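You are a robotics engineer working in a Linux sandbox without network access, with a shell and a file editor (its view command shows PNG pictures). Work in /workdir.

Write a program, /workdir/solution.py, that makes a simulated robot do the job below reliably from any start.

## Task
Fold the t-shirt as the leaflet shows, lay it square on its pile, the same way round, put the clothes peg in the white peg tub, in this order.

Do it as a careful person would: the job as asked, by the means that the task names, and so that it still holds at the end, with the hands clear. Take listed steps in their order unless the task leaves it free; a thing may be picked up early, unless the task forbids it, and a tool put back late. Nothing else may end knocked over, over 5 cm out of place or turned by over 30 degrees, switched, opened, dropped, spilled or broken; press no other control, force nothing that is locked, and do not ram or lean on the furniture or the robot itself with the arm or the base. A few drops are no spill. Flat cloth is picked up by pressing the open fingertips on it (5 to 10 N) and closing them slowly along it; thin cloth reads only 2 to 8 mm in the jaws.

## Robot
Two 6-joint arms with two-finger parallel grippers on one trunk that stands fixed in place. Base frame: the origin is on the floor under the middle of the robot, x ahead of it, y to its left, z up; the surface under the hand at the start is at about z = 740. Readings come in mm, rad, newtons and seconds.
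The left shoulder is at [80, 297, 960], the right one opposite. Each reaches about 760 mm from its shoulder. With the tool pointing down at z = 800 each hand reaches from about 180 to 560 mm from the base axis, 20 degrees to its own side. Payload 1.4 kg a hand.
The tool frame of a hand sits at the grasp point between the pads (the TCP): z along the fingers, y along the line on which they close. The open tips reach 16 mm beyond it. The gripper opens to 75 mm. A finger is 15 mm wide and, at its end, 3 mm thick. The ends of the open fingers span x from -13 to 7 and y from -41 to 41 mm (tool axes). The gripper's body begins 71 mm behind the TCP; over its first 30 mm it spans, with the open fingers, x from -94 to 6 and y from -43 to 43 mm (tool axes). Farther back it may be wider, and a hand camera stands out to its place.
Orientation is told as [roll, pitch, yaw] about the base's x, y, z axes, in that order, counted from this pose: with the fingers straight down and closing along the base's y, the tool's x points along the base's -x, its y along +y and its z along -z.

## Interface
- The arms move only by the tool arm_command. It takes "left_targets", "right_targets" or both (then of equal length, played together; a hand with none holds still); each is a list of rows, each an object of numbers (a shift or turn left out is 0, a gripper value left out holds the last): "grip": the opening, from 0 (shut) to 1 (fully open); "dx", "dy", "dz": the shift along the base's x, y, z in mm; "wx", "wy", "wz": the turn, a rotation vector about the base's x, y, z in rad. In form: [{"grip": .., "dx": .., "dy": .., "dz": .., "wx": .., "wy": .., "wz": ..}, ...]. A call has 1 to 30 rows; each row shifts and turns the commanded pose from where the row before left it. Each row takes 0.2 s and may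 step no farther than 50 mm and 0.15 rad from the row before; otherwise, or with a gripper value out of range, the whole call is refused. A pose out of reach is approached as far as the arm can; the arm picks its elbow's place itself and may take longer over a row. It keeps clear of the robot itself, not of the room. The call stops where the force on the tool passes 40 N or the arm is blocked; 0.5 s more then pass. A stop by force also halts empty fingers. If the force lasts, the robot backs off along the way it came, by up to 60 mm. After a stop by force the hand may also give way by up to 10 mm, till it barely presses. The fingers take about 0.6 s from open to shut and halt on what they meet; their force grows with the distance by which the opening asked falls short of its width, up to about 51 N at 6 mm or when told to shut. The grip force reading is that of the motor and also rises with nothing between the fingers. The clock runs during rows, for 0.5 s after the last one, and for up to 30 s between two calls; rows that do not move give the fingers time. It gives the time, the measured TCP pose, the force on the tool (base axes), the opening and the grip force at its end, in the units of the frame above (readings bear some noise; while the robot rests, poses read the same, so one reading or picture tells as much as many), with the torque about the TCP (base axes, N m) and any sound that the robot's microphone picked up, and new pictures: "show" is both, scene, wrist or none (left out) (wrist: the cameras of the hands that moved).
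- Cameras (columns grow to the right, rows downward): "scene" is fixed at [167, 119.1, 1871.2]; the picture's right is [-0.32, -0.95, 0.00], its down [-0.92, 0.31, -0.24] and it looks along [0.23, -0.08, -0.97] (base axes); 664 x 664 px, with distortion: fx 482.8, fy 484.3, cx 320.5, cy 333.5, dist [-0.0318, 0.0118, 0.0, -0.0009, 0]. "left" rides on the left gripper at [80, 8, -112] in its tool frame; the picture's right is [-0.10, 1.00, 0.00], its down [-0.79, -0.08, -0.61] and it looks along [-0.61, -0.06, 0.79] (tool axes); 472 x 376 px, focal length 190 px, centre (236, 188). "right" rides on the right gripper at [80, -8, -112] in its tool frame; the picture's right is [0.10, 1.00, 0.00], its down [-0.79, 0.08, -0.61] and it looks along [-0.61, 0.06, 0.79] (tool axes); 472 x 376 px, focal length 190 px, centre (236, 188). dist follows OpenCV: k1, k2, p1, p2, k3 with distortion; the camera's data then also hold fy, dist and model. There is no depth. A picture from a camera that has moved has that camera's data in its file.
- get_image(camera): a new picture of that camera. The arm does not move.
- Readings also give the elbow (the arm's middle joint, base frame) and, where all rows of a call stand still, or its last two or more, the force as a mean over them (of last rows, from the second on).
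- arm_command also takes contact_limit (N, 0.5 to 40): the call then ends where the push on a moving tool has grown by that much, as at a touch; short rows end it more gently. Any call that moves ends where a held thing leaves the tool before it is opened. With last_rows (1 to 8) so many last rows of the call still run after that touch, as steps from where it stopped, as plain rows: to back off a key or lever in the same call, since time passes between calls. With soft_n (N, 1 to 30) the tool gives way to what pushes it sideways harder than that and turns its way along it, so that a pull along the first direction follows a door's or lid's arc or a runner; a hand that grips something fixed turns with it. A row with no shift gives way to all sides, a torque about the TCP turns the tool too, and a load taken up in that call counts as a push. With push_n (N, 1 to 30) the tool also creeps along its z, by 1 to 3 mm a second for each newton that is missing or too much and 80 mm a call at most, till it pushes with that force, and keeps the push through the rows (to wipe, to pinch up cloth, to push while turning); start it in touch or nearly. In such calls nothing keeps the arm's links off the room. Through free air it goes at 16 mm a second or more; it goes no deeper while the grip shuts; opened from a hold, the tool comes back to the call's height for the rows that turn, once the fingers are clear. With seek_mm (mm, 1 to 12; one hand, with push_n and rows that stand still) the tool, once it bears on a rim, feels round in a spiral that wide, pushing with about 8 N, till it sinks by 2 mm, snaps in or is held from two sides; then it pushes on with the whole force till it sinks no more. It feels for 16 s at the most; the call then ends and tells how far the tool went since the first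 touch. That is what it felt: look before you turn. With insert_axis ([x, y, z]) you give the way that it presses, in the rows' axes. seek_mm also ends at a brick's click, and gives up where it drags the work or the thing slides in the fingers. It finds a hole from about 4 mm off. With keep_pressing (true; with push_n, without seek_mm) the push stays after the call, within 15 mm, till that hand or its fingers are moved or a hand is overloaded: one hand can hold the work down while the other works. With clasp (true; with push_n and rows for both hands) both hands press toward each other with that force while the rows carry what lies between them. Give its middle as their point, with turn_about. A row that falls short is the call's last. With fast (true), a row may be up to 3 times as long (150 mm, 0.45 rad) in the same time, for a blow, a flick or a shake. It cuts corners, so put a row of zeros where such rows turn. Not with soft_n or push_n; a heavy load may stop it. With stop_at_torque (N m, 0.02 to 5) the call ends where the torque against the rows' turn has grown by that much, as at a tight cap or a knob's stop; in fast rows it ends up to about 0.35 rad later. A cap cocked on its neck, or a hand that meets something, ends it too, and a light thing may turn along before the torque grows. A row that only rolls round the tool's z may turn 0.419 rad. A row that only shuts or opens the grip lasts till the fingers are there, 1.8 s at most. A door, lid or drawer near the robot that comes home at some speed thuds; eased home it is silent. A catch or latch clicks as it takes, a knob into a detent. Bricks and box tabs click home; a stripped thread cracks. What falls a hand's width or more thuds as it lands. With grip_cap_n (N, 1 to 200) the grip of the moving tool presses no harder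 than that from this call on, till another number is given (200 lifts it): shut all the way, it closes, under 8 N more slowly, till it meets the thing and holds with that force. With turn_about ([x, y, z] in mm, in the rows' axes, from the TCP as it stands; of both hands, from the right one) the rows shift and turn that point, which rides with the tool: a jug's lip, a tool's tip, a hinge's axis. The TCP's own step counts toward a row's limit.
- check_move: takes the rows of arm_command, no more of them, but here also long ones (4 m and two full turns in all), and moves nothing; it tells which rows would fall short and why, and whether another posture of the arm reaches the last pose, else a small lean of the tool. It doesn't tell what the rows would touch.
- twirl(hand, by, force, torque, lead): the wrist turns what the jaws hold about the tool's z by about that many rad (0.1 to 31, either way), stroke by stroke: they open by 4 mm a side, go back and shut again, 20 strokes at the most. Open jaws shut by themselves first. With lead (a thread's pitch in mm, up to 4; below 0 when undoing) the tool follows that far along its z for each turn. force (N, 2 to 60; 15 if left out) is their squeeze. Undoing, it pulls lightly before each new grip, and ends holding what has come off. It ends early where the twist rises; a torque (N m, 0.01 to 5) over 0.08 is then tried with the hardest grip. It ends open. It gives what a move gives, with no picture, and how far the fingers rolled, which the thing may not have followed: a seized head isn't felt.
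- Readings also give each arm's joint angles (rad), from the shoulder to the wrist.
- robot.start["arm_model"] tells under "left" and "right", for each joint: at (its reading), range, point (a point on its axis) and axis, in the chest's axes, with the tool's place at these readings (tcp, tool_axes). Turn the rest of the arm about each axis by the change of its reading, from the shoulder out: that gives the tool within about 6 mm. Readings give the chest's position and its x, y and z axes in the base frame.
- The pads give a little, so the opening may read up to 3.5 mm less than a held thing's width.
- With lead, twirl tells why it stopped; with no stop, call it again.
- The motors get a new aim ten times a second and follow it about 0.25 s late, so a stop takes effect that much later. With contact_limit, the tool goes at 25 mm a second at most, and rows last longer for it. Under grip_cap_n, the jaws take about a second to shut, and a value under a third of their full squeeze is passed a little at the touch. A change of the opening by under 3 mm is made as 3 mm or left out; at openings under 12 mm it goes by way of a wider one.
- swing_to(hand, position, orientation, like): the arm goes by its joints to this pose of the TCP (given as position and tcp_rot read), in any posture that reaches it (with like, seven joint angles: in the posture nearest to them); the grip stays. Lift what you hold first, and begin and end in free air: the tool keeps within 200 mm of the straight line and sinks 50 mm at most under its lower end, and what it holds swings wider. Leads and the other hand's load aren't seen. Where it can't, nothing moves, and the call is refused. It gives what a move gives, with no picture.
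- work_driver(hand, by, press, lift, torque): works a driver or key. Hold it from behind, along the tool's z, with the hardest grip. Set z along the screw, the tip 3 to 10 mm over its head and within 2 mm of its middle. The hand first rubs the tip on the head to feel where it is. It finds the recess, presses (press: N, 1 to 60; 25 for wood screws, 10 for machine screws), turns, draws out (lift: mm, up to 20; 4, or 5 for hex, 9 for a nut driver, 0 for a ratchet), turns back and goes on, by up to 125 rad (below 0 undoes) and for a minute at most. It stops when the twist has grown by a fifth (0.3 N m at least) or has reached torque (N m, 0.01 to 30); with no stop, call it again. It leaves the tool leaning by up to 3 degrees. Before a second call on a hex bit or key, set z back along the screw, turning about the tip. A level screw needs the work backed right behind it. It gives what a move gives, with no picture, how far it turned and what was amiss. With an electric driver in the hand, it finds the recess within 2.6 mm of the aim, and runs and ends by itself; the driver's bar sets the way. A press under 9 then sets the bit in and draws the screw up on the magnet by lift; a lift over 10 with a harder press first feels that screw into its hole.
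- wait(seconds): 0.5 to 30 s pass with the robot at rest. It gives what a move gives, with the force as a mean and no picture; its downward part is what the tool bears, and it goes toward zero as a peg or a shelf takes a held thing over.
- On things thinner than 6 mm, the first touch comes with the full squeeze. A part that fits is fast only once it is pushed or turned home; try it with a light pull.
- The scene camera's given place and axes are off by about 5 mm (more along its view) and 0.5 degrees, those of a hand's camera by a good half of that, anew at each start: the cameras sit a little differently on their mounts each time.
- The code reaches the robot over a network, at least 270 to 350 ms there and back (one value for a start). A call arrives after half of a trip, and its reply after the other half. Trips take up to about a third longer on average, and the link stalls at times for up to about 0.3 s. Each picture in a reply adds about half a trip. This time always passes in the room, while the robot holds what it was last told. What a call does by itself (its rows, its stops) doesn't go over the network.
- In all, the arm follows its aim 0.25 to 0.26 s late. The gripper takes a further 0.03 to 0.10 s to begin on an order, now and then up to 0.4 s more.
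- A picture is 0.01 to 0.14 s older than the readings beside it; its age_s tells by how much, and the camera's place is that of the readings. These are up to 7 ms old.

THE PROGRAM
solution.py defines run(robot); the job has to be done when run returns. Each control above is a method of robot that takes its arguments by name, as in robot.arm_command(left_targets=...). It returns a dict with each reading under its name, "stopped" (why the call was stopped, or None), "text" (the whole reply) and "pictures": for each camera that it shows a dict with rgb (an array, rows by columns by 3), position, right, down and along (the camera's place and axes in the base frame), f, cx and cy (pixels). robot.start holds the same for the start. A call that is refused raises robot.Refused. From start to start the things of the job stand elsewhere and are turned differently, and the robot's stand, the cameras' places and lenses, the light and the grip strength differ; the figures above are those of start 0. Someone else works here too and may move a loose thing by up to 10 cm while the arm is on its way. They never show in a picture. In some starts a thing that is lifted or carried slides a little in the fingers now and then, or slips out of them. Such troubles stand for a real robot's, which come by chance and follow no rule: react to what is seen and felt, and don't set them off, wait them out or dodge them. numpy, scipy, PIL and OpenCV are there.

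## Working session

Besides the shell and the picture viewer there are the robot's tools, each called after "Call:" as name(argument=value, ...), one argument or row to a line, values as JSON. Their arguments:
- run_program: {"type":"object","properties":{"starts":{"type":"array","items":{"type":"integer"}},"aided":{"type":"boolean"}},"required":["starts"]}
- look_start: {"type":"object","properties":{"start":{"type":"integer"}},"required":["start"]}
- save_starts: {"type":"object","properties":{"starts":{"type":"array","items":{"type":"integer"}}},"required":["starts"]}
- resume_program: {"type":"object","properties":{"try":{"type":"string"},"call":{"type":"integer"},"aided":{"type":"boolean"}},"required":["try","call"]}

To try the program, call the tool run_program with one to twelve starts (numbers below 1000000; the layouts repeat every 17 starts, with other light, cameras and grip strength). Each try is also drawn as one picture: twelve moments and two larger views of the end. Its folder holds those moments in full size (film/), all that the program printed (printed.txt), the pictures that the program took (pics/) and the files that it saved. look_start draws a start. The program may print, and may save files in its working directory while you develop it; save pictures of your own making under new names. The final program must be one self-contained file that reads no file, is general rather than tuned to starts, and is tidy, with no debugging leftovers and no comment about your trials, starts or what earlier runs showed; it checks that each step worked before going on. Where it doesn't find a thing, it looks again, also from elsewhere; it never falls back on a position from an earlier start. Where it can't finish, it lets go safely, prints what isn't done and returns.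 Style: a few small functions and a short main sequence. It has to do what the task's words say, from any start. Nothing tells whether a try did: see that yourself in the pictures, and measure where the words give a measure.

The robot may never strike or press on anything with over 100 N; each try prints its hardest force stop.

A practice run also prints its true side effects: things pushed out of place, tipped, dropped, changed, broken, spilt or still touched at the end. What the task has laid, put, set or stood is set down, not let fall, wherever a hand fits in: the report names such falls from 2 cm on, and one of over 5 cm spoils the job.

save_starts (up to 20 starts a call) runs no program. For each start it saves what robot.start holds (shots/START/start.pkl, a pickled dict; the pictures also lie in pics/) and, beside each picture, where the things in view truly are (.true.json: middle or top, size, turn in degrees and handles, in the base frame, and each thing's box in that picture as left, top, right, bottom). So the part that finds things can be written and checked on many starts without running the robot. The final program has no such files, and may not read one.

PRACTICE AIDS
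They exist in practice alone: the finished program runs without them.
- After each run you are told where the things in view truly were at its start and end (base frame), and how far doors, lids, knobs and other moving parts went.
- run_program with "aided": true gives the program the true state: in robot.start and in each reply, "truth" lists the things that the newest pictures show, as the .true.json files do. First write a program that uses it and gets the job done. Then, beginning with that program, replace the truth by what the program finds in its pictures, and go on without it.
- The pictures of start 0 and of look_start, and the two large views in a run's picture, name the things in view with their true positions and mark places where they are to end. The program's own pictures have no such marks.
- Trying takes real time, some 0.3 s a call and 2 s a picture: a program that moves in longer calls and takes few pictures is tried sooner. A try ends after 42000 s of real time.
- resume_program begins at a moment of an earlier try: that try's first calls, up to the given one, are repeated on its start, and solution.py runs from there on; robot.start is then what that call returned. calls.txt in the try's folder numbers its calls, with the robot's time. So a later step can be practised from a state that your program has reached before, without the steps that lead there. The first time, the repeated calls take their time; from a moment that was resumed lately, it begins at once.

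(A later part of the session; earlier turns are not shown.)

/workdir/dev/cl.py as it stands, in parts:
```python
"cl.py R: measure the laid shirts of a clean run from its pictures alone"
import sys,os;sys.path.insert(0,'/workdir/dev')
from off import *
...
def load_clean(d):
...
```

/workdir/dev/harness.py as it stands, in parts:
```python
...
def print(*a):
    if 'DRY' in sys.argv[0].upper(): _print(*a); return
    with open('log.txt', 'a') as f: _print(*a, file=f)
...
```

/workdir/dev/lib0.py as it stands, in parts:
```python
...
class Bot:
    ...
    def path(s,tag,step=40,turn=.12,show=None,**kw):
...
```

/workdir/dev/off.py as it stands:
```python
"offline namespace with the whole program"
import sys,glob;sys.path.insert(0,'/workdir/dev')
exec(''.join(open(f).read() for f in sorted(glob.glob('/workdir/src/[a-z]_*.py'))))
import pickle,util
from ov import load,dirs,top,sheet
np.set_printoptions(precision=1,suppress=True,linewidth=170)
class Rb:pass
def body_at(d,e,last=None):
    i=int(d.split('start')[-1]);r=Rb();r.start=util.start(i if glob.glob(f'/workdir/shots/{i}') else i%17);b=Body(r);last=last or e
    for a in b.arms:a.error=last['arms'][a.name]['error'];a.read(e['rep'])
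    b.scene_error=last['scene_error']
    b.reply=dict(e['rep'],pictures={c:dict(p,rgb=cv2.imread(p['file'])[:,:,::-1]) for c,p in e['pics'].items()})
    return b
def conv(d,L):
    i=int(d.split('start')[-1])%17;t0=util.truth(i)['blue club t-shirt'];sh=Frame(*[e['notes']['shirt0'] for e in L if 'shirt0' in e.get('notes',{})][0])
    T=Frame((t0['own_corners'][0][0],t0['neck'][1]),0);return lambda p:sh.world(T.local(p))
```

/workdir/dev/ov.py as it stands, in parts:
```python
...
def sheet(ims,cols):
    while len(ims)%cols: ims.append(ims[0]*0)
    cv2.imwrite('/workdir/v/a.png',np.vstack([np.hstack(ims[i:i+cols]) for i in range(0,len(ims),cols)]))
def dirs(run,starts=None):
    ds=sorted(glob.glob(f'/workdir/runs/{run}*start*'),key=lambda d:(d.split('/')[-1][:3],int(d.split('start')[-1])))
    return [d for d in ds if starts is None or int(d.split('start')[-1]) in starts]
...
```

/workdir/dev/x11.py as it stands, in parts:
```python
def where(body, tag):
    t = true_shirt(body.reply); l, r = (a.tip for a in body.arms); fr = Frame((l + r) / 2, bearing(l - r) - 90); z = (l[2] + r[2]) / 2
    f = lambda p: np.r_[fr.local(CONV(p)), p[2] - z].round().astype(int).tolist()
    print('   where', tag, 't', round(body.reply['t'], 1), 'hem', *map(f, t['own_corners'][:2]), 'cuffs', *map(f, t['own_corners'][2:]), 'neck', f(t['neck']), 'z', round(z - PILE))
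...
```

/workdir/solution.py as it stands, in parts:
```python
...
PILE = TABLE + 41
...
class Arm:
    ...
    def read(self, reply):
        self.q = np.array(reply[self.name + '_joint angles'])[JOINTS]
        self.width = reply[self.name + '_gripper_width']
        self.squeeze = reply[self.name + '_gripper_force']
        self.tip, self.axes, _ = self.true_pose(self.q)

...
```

```bash
cd /workdir; for d in runs/040_*; do echo "$d: [$(cat $d/printed.txt | head -3)] $(ls $d/pics/*.png | sed 's/.*\///;s/.png//;s/_left/l/;s/_right/r/' | awk -F'[lr_]' '$1+0>=65' | tr '\n' ' ')"; done
python - <<'E'
import numpy as np
P={6023:((316,416,-3),(307,420),(440,421),(413,476),(405,386)),6024:((309,500,2),(309,494),(433,498),(381,561),(414,396)),6025:((374,308,1),(371,310),(501,294),(476,377),(458,270)),
6026:((383,349,2),(372,348),(497,370),(469,395),(471,297)),6027:((369,339,6),(365,339),(492,354),(467,440),(442,322)),6028:((319,402,4),(321,399),(445,412),(435,501),(415,368)),
6029:((378,400,2),(369,403),(493,422),(436,442),(463,352)),6030:((360,295,8),(351,298),(481,322),(442,363),(431,275)),6031:((378,459,-2),(371,451),(497,451),(459,480),(465,411)),
6032:((333,454,9),(340,454),(457,477),(430,511),(450,425)),6033:((316,404,-7),(315,398),(440,382),(398,433),(408,315)),6034:((359,338,7),(350,332),(478,345),(433,374),(445,279))}
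for s,((x,y,h),*ps) in P.items():
    c,n=np.cos(np.radians(h)),np.sin(np.radians(h));print(s,'middle, neck, hem corners:',[np.round((np.array(p)-(x,y))@[[c,-n],[n,c]]).astype(int).tolist() for p in ps])
E
python dev/cl.py 040 2>&1 | grep -v "WARN\|Warn\|nanm"
```

```text
runs/040_start6023: [] 069l 069r 071l 071r 072l 072r 082l 082r 086l 086r 087l 087r 098l 098r 099l 099r 101l 103l 104l 118l 118r 124l 126l 127l 128l 130r 131r 132r 139r 145l 146l 147l 154l 159l 
runs/040_start6024: [] 068l 068r 070l 070r 071l 071r 081l 081r 085l 085r 086l 086r 097l 097r 098l 098r 101l 102l 103l 115l 115r 119l 119r 127l 128l 129l 130l 133r 134r 135r 142r 147l 148l 150l 156l 161l 
runs/040_start6025: [] 068l 068r 070l 070r 071l 071r 081l 081r 085l 085r 086l 086r 098l 098r 099l 099r 102l 103l 104l 118l 118r 124l 126l 127l 128l 130r 131r 133r 139r 145l 146l 148l 154l 159l 
runs/040_start6026: [] 067l 067r 069l 069r 070l 070r 081l 081r 085l 085r 087l 087r 096l 096r 097l 097r 100l 101l 102l 116l 116r 122l 124l 125l 126l 128r 129r 131r 137r 143l 144l 145l 152l 157l 
runs/040_start6027: [] 065l 065r 071l 071r 073l 073r 074l 074r 084l 084r 088l 088r 089l 089r 100l 100r 101l 101r 104l 105l 106l 118l 118r 124l 126l 127l 128l 130r 131r 133r 139r 145l 146l 147l 154l 159l 
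runs/040_start6028: [] 066l 066r 068l 068r 069l 069r 081l 081r 085l 085r 087l 087r 096l 096r 097l 097r 099l 101l 102l 124l 124r 130l 132l 133l 134l 136r 137r 138r 145r 151l 152l 153l 160l 164l 
runs/040_start6029: [] 068l 068r 070l 070r 071l 071r 082l 082r 086l 086r 088l 088r 098l 098r 099l 099r 102l 103l 104l 116l 116r 122l 124l 125l 126l 128r 129r 131r 137r 143l 144l 145l 152l 157l 
runs/040_start6030: [] 067l 067r 069l 069r 070l 070r 080l 080r 084l 084r 085l 085r 094l 094r 096l 096r 098l 099l 101l 113l 113r 119l 120l 121l 122l 125r 126r 127r 134r 140l 141l 142l 149l 153l 
runs/040_start6031: [] 067l 067r 069l 069r 070l 070r 088l 088r 092l 092r 094l 094r 104l 104r 105l 105r 107l 109l 110l 123l 123r 130l 132l 133l 134l 136r 137r 138r 145r 151l 152l 153l 160l 164l 
runs/040_start6032: [] 067l 067r 068l 068r 070l 070r 076l 076r 078l 078r 079l 079r 089l 089r 093l 093r 094l 094r 105l 105r 107l 107r 109l 110l 111l 123l 123r 131l 132l 133l 134l 137r 138r 139r 146r 151l 152l 154l 160l 165l 
runs/040_start6033: [] 069l 069r 071l 071r 072l 072r 083l 083r 087l 087r 089l 089r 099l 099r 100l 100r 103l 104l 105l 119l 119r 125l 127l 128l 129l 131r 132r 134r 140r 146l 147l 148l 156l 161l 
runs/040_start6034: [] 073l 073r 074l 074r 075l 075r 086l 086r 090l 090r 092l 092r 104l 104r 105l 105r 108l 109l 110l 124l 124r 130l 132l 133l 134l 136r 137r 139r 145r 151l 152l 153l 160l 165l 
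6023 middle, neck, hem corners: [[-9, 4], [124, 11], [94, 65], [90, -25]]
6024 middle, neck, hem corners: [[0, -6], [124, -6], [74, 58], [101, -108]]
6025 middle, neck, hem corners: [[-3, 2], [127, -16], [103, 67], [83, -39]]
6026 middle, neck, hem corners: [[-11, -1], [115, 17], [88, 43], [86, -55]]
6027 middle, neck, hem corners: [[-4, 0], [124, 2], [108, 90], [71, -25]]
6028 middle, neck, hem corners: [[2, -3], [126, 1], [123, 91], [93, -41]]
6029 middle, neck, hem corners: [[-9, 3], [116, 18], [59, 40], [83, -51]]
6030 middle, neck, hem corners: [[-8, 4], [124, 10], [91, 56], [68, -30]]
6031 middle, neck, hem corners: [[-7, -8], [119, -4], [80, 24], [89, -45]]
6032 middle, neck, hem corners: [[7, -1], [126, 3], [105, 41], [111, -47]]
6033 middle, neck, hem corners: [[0, -6], [126, -7], [78, 39], [102, -77]]
6034 middle, neck, hem corners: [[-10, -5], [119, -8], [78, 27], [78, -69]]
6023 lays 1 pile sides [ 96. 105.] | laid median [ 98. 100.] max [109. 107.] out [11.  8.] at [  75 -105] | ends [117. 119.] offs [12.  6.  2.]
6024 lays 2 pile sides [ 91. 109.] | laid median [ 96. 124.] max [100. 134.] out [4. 9.] at [-75  75] | ends [115. 114.] offs [ 11. -11.  -4.]
6025 lays 1 pile sides [ 98. 100.] | laid median [105.  94.] max [112.  97.] out [7. 3.] at [60 45] | ends [114. 122.] offs [11. -8. -4.]
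6026 lays 1 pile sides [ 98. 102.] | laid median [ 99. 105.] max [104. 107.] out [5. 2.] at [60 15] | ends [106. 126.] offs [-3. 18.  4.]
6027 lays 1 pile sides [ 98. 101.] | laid median [103. 100.] max [115. 102.] out [11.  2.] at [75 30] | ends [114. 123.] offs [10.  3.  0.]
6028 lays 1 pile sides [ 96. 104.] | laid median [96. 98.] max [109. 105.] out [14.  6.] at [60 60] | ends [116. 121.] offs [ 8. -0. -2.]
6029 lays 1 pile sides [ 98. 102.] | laid median [104.  97.] max [107. 109.] out [ 3. 12.] at [45 60] | ends [109. 125.] offs [ 4. 15.  2.]
6030 lays 1 pile sides [99. 99.] | laid median [106.  94.] max [114.  98.] out [8. 5.] at [  60 -105] | ends [110. 127.] offs [ 6. 14.  4.]
6031 lays 1 pile sides [ 93. 107.] | laid median [ 87. 116.] max [ 90. 123.] out [3. 7.] at [60 75] | ends [110. 121.] offs [  5. -10.   0.]
6032 lays 1 pile sides [ 95. 108.] | laid median [ 99. 112.] max [105. 125.] out [ 6. 13.] at [ 75 105] | ends [117. 116.] offs [11. -0.  0.]
6033 lays 1 pile sides [ 95. 105.] | laid median [101. 113.] max [104. 120.] out [3. 6.] at [90 75] | ends [114. 118.] offs [ 15. -11.   0.]
6034 lays 1 pile sides [ 95. 101.] | laid median [ 93. 102.] max [ 99. 108.] out [6. 6.] at [60 60] | ends [108. 123.] offs [ 3. -7.  0.]
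```

View /workdir/v/a.png

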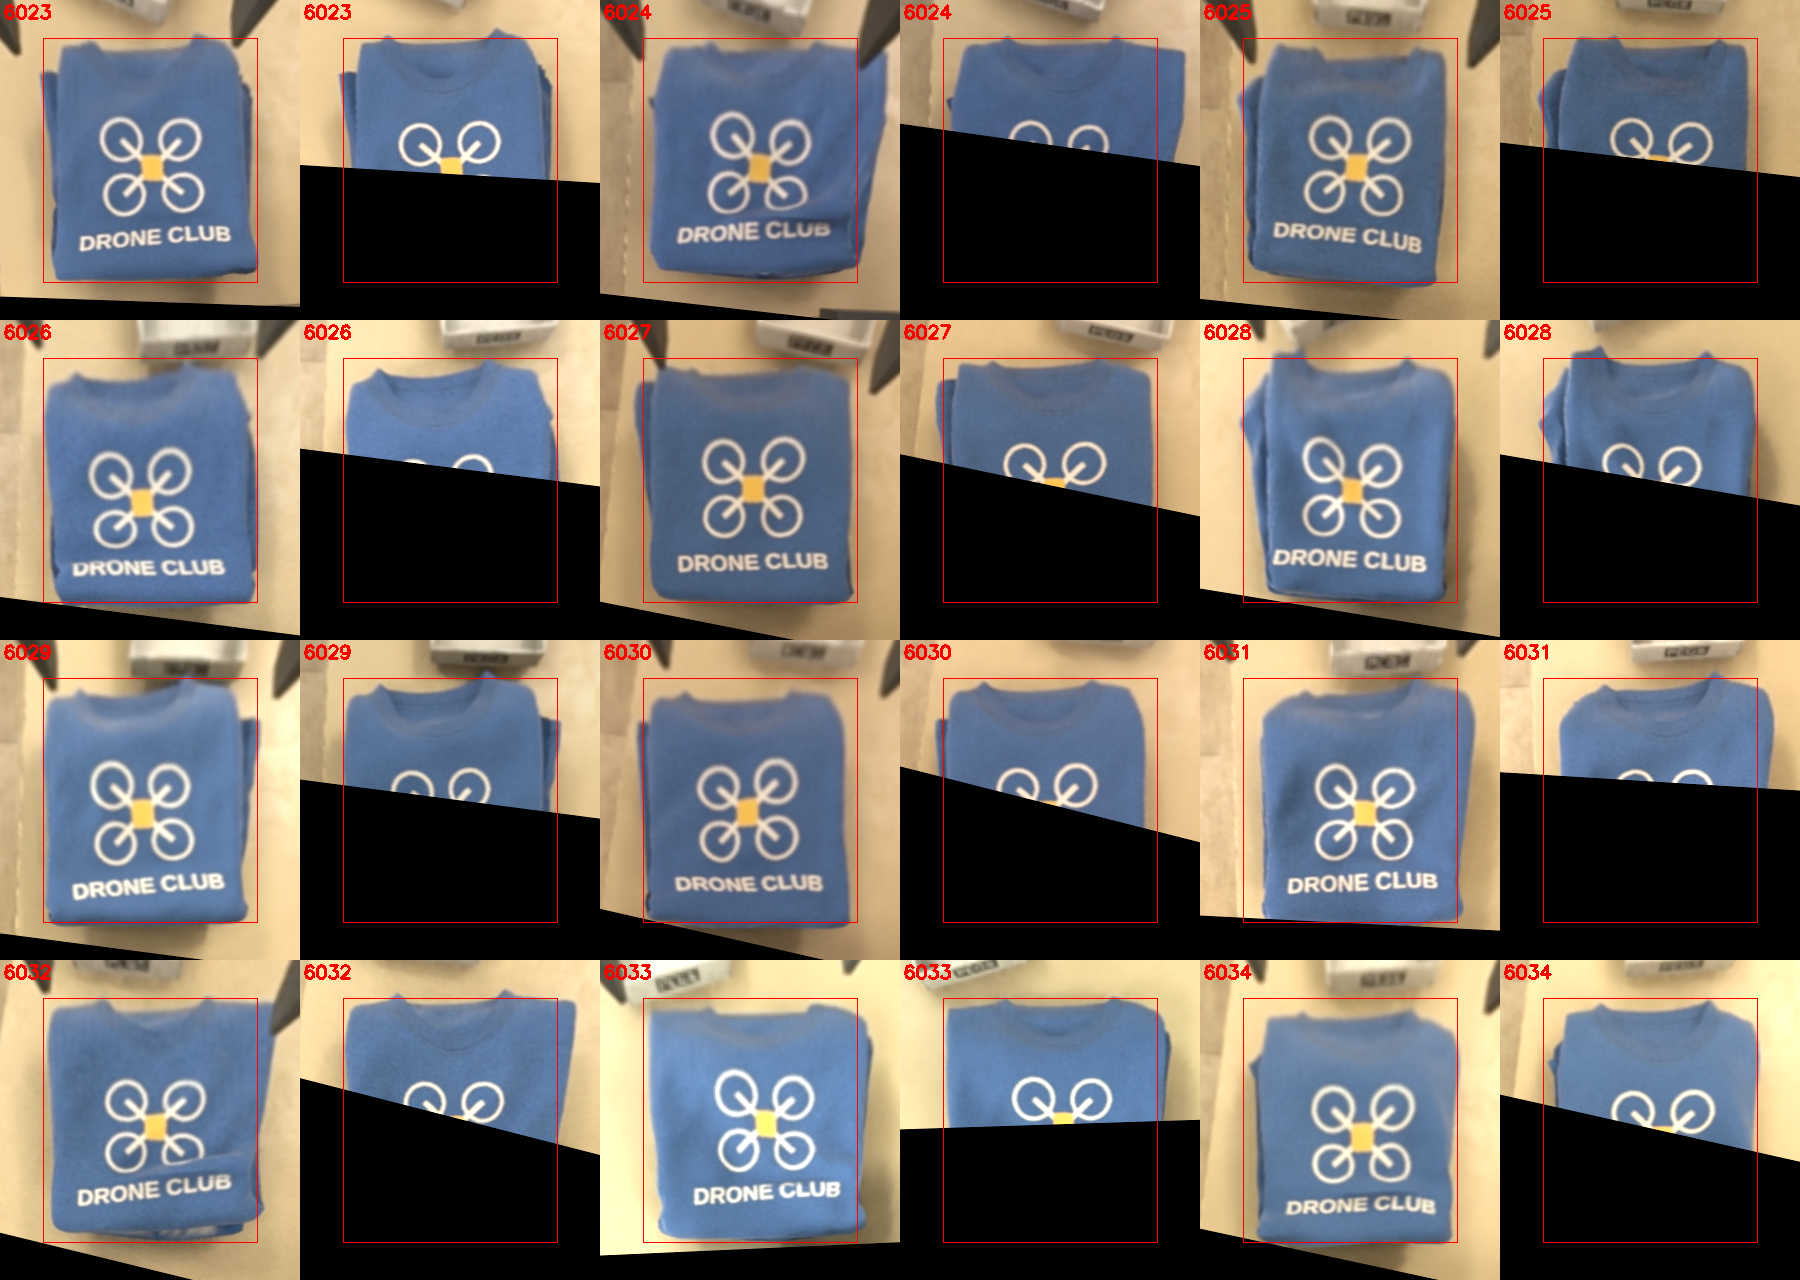

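```bash
cd /workdir; cat > dev/cy.py <<'E'
import sys;sys.path.insert(0,'/workdir/dev')
from cl import *
ims=[]
for d in dirs('040',(6023,6024,6025,6027,6028,6029,6031,6032,6033)):
    s,pile,before,lays,after,G=load_clean(d)
    a,b=(top(v,pile,(-135,135),(-145,145),2.0,PILE+12) for v in after)
    im=a.copy();im[:180]=np.where(b[:180].sum(-1,keepdims=True)>0,b[:180],a[:180])
    for w in list(range(-140,-69,10))+list(range(70,141,10)):
        for u in (110,70,30,-40,-100):cv2.circle(im,(int((145-w)*2),int((135-u)*2)),2 if abs(w)==100 else 1,(0,0,255),-1)
    cv2.putText(im,str(s),(3,18),0,.6,(0,0,255),2);ims.append(im)
sheet(ims,3)
E
python dev/cy.py 2>&1 | grep -v "WARN\|Warn\|nanm"; cmp solution.py runs/040_start6034/solution.py && echo same file
```

```text
same file
```

View /workdir/v/a.png

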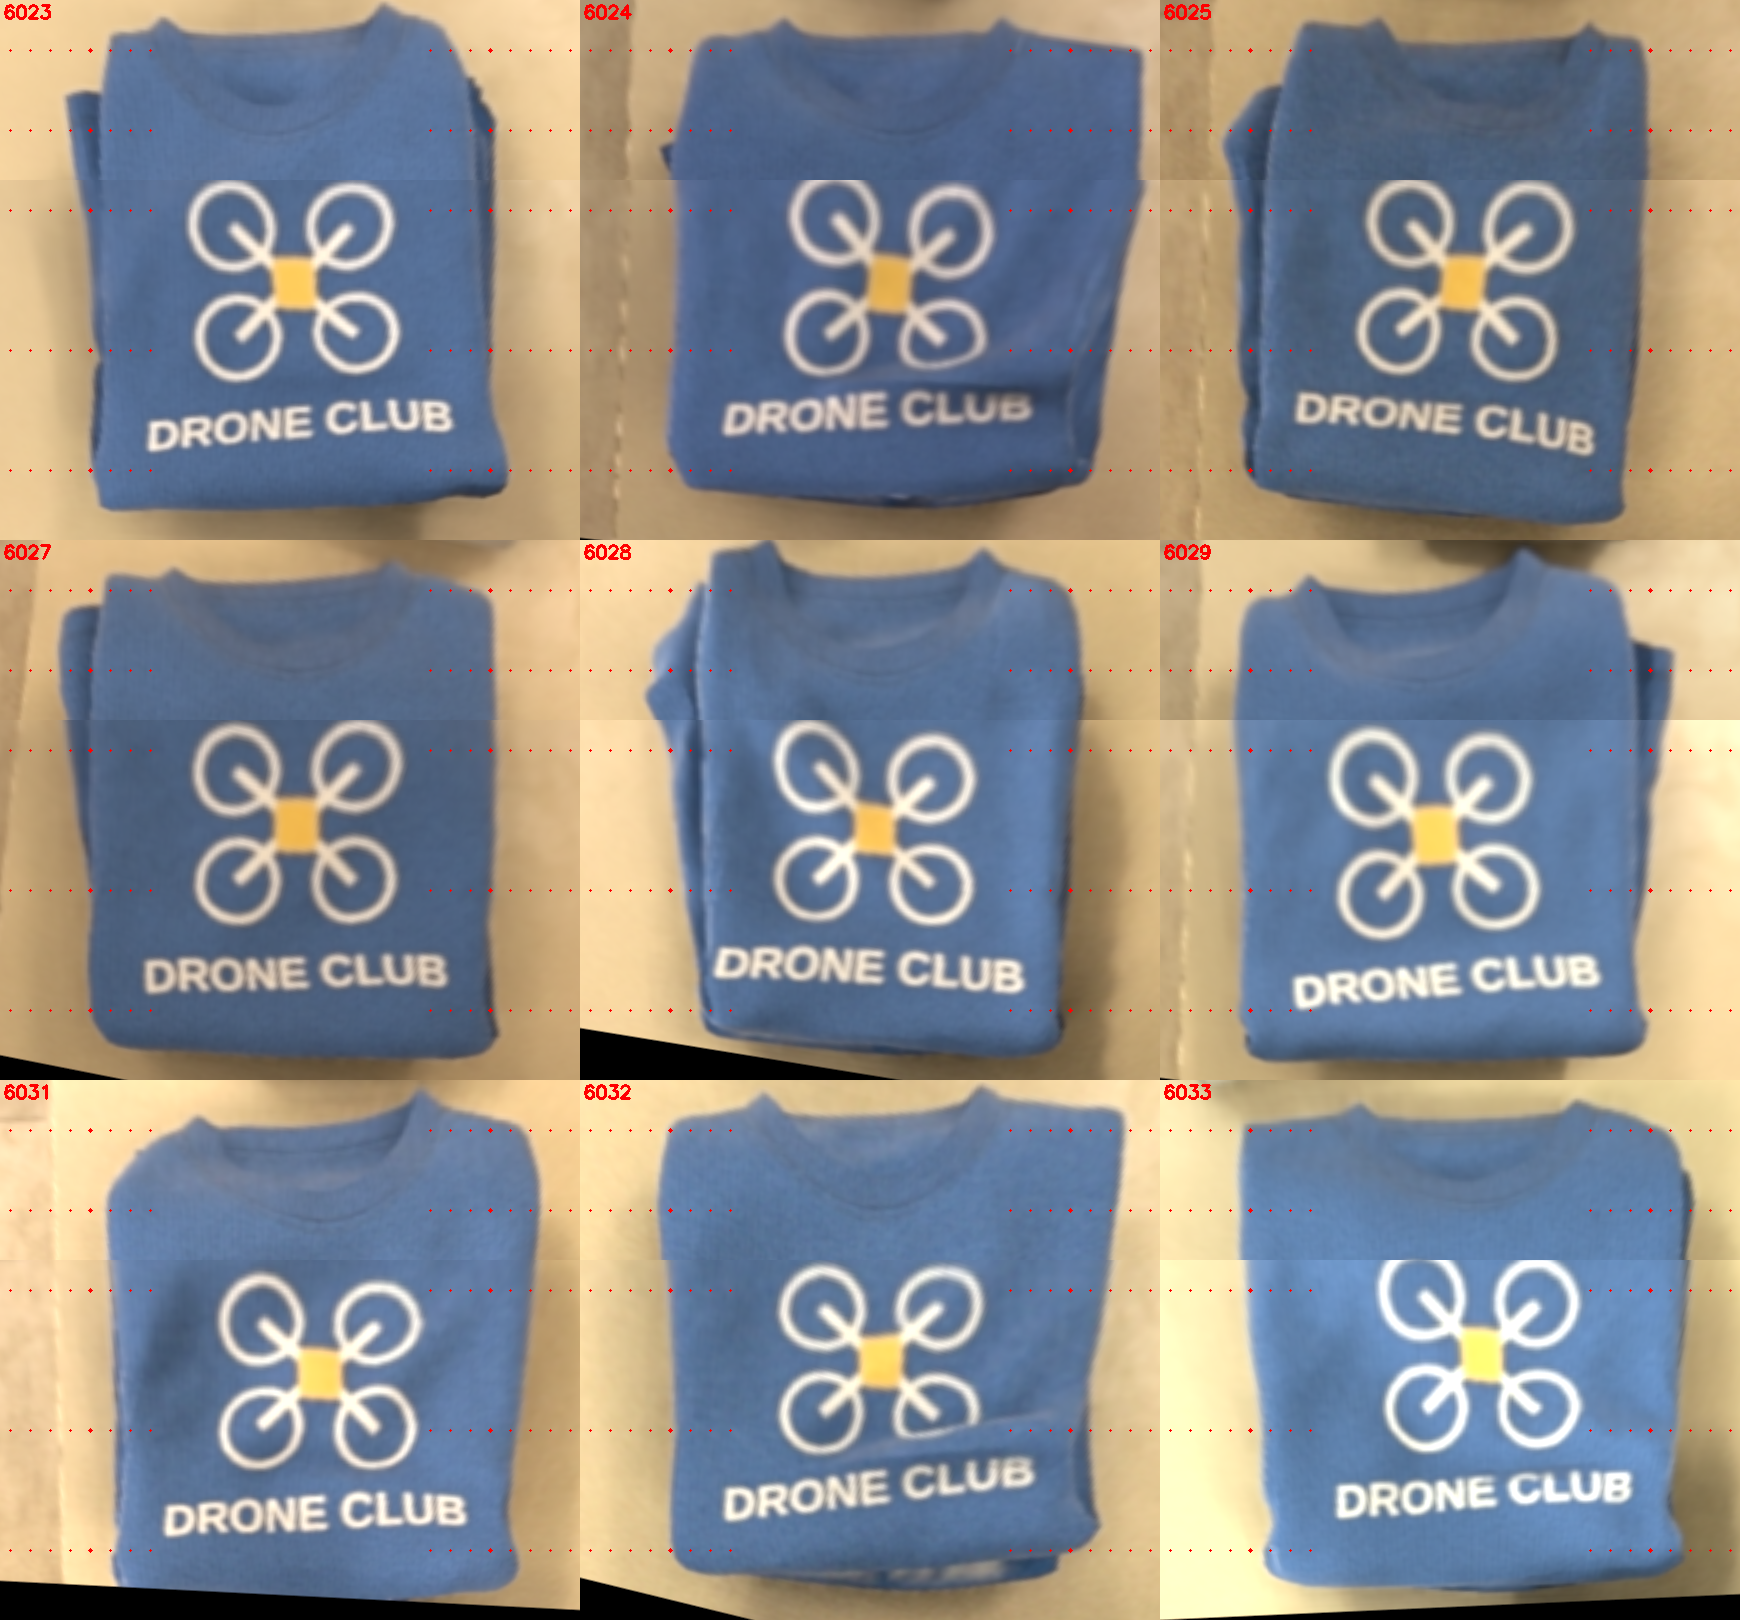

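```bash
cd /workdir; ls runs | tail -3; for f in $(find runs/040* -maxdepth 2 -name 'solution.py' | head -2); do cmp $f solution.py && echo "identical to $f"; done; python3 -c "import ast;ast.parse(open('solution.py').read());print('parses')"; wc -l solution.py; grep -nE "open\(|truth|pickle|imwrite|np\.save|np\.load" solution.py | head
```

```text
040_start6032
040_start6033
040_start6034
identical to runs/040_start6023/solution.py
identical to runs/040_start6024/solution.py
parses
1169 solution.py
```

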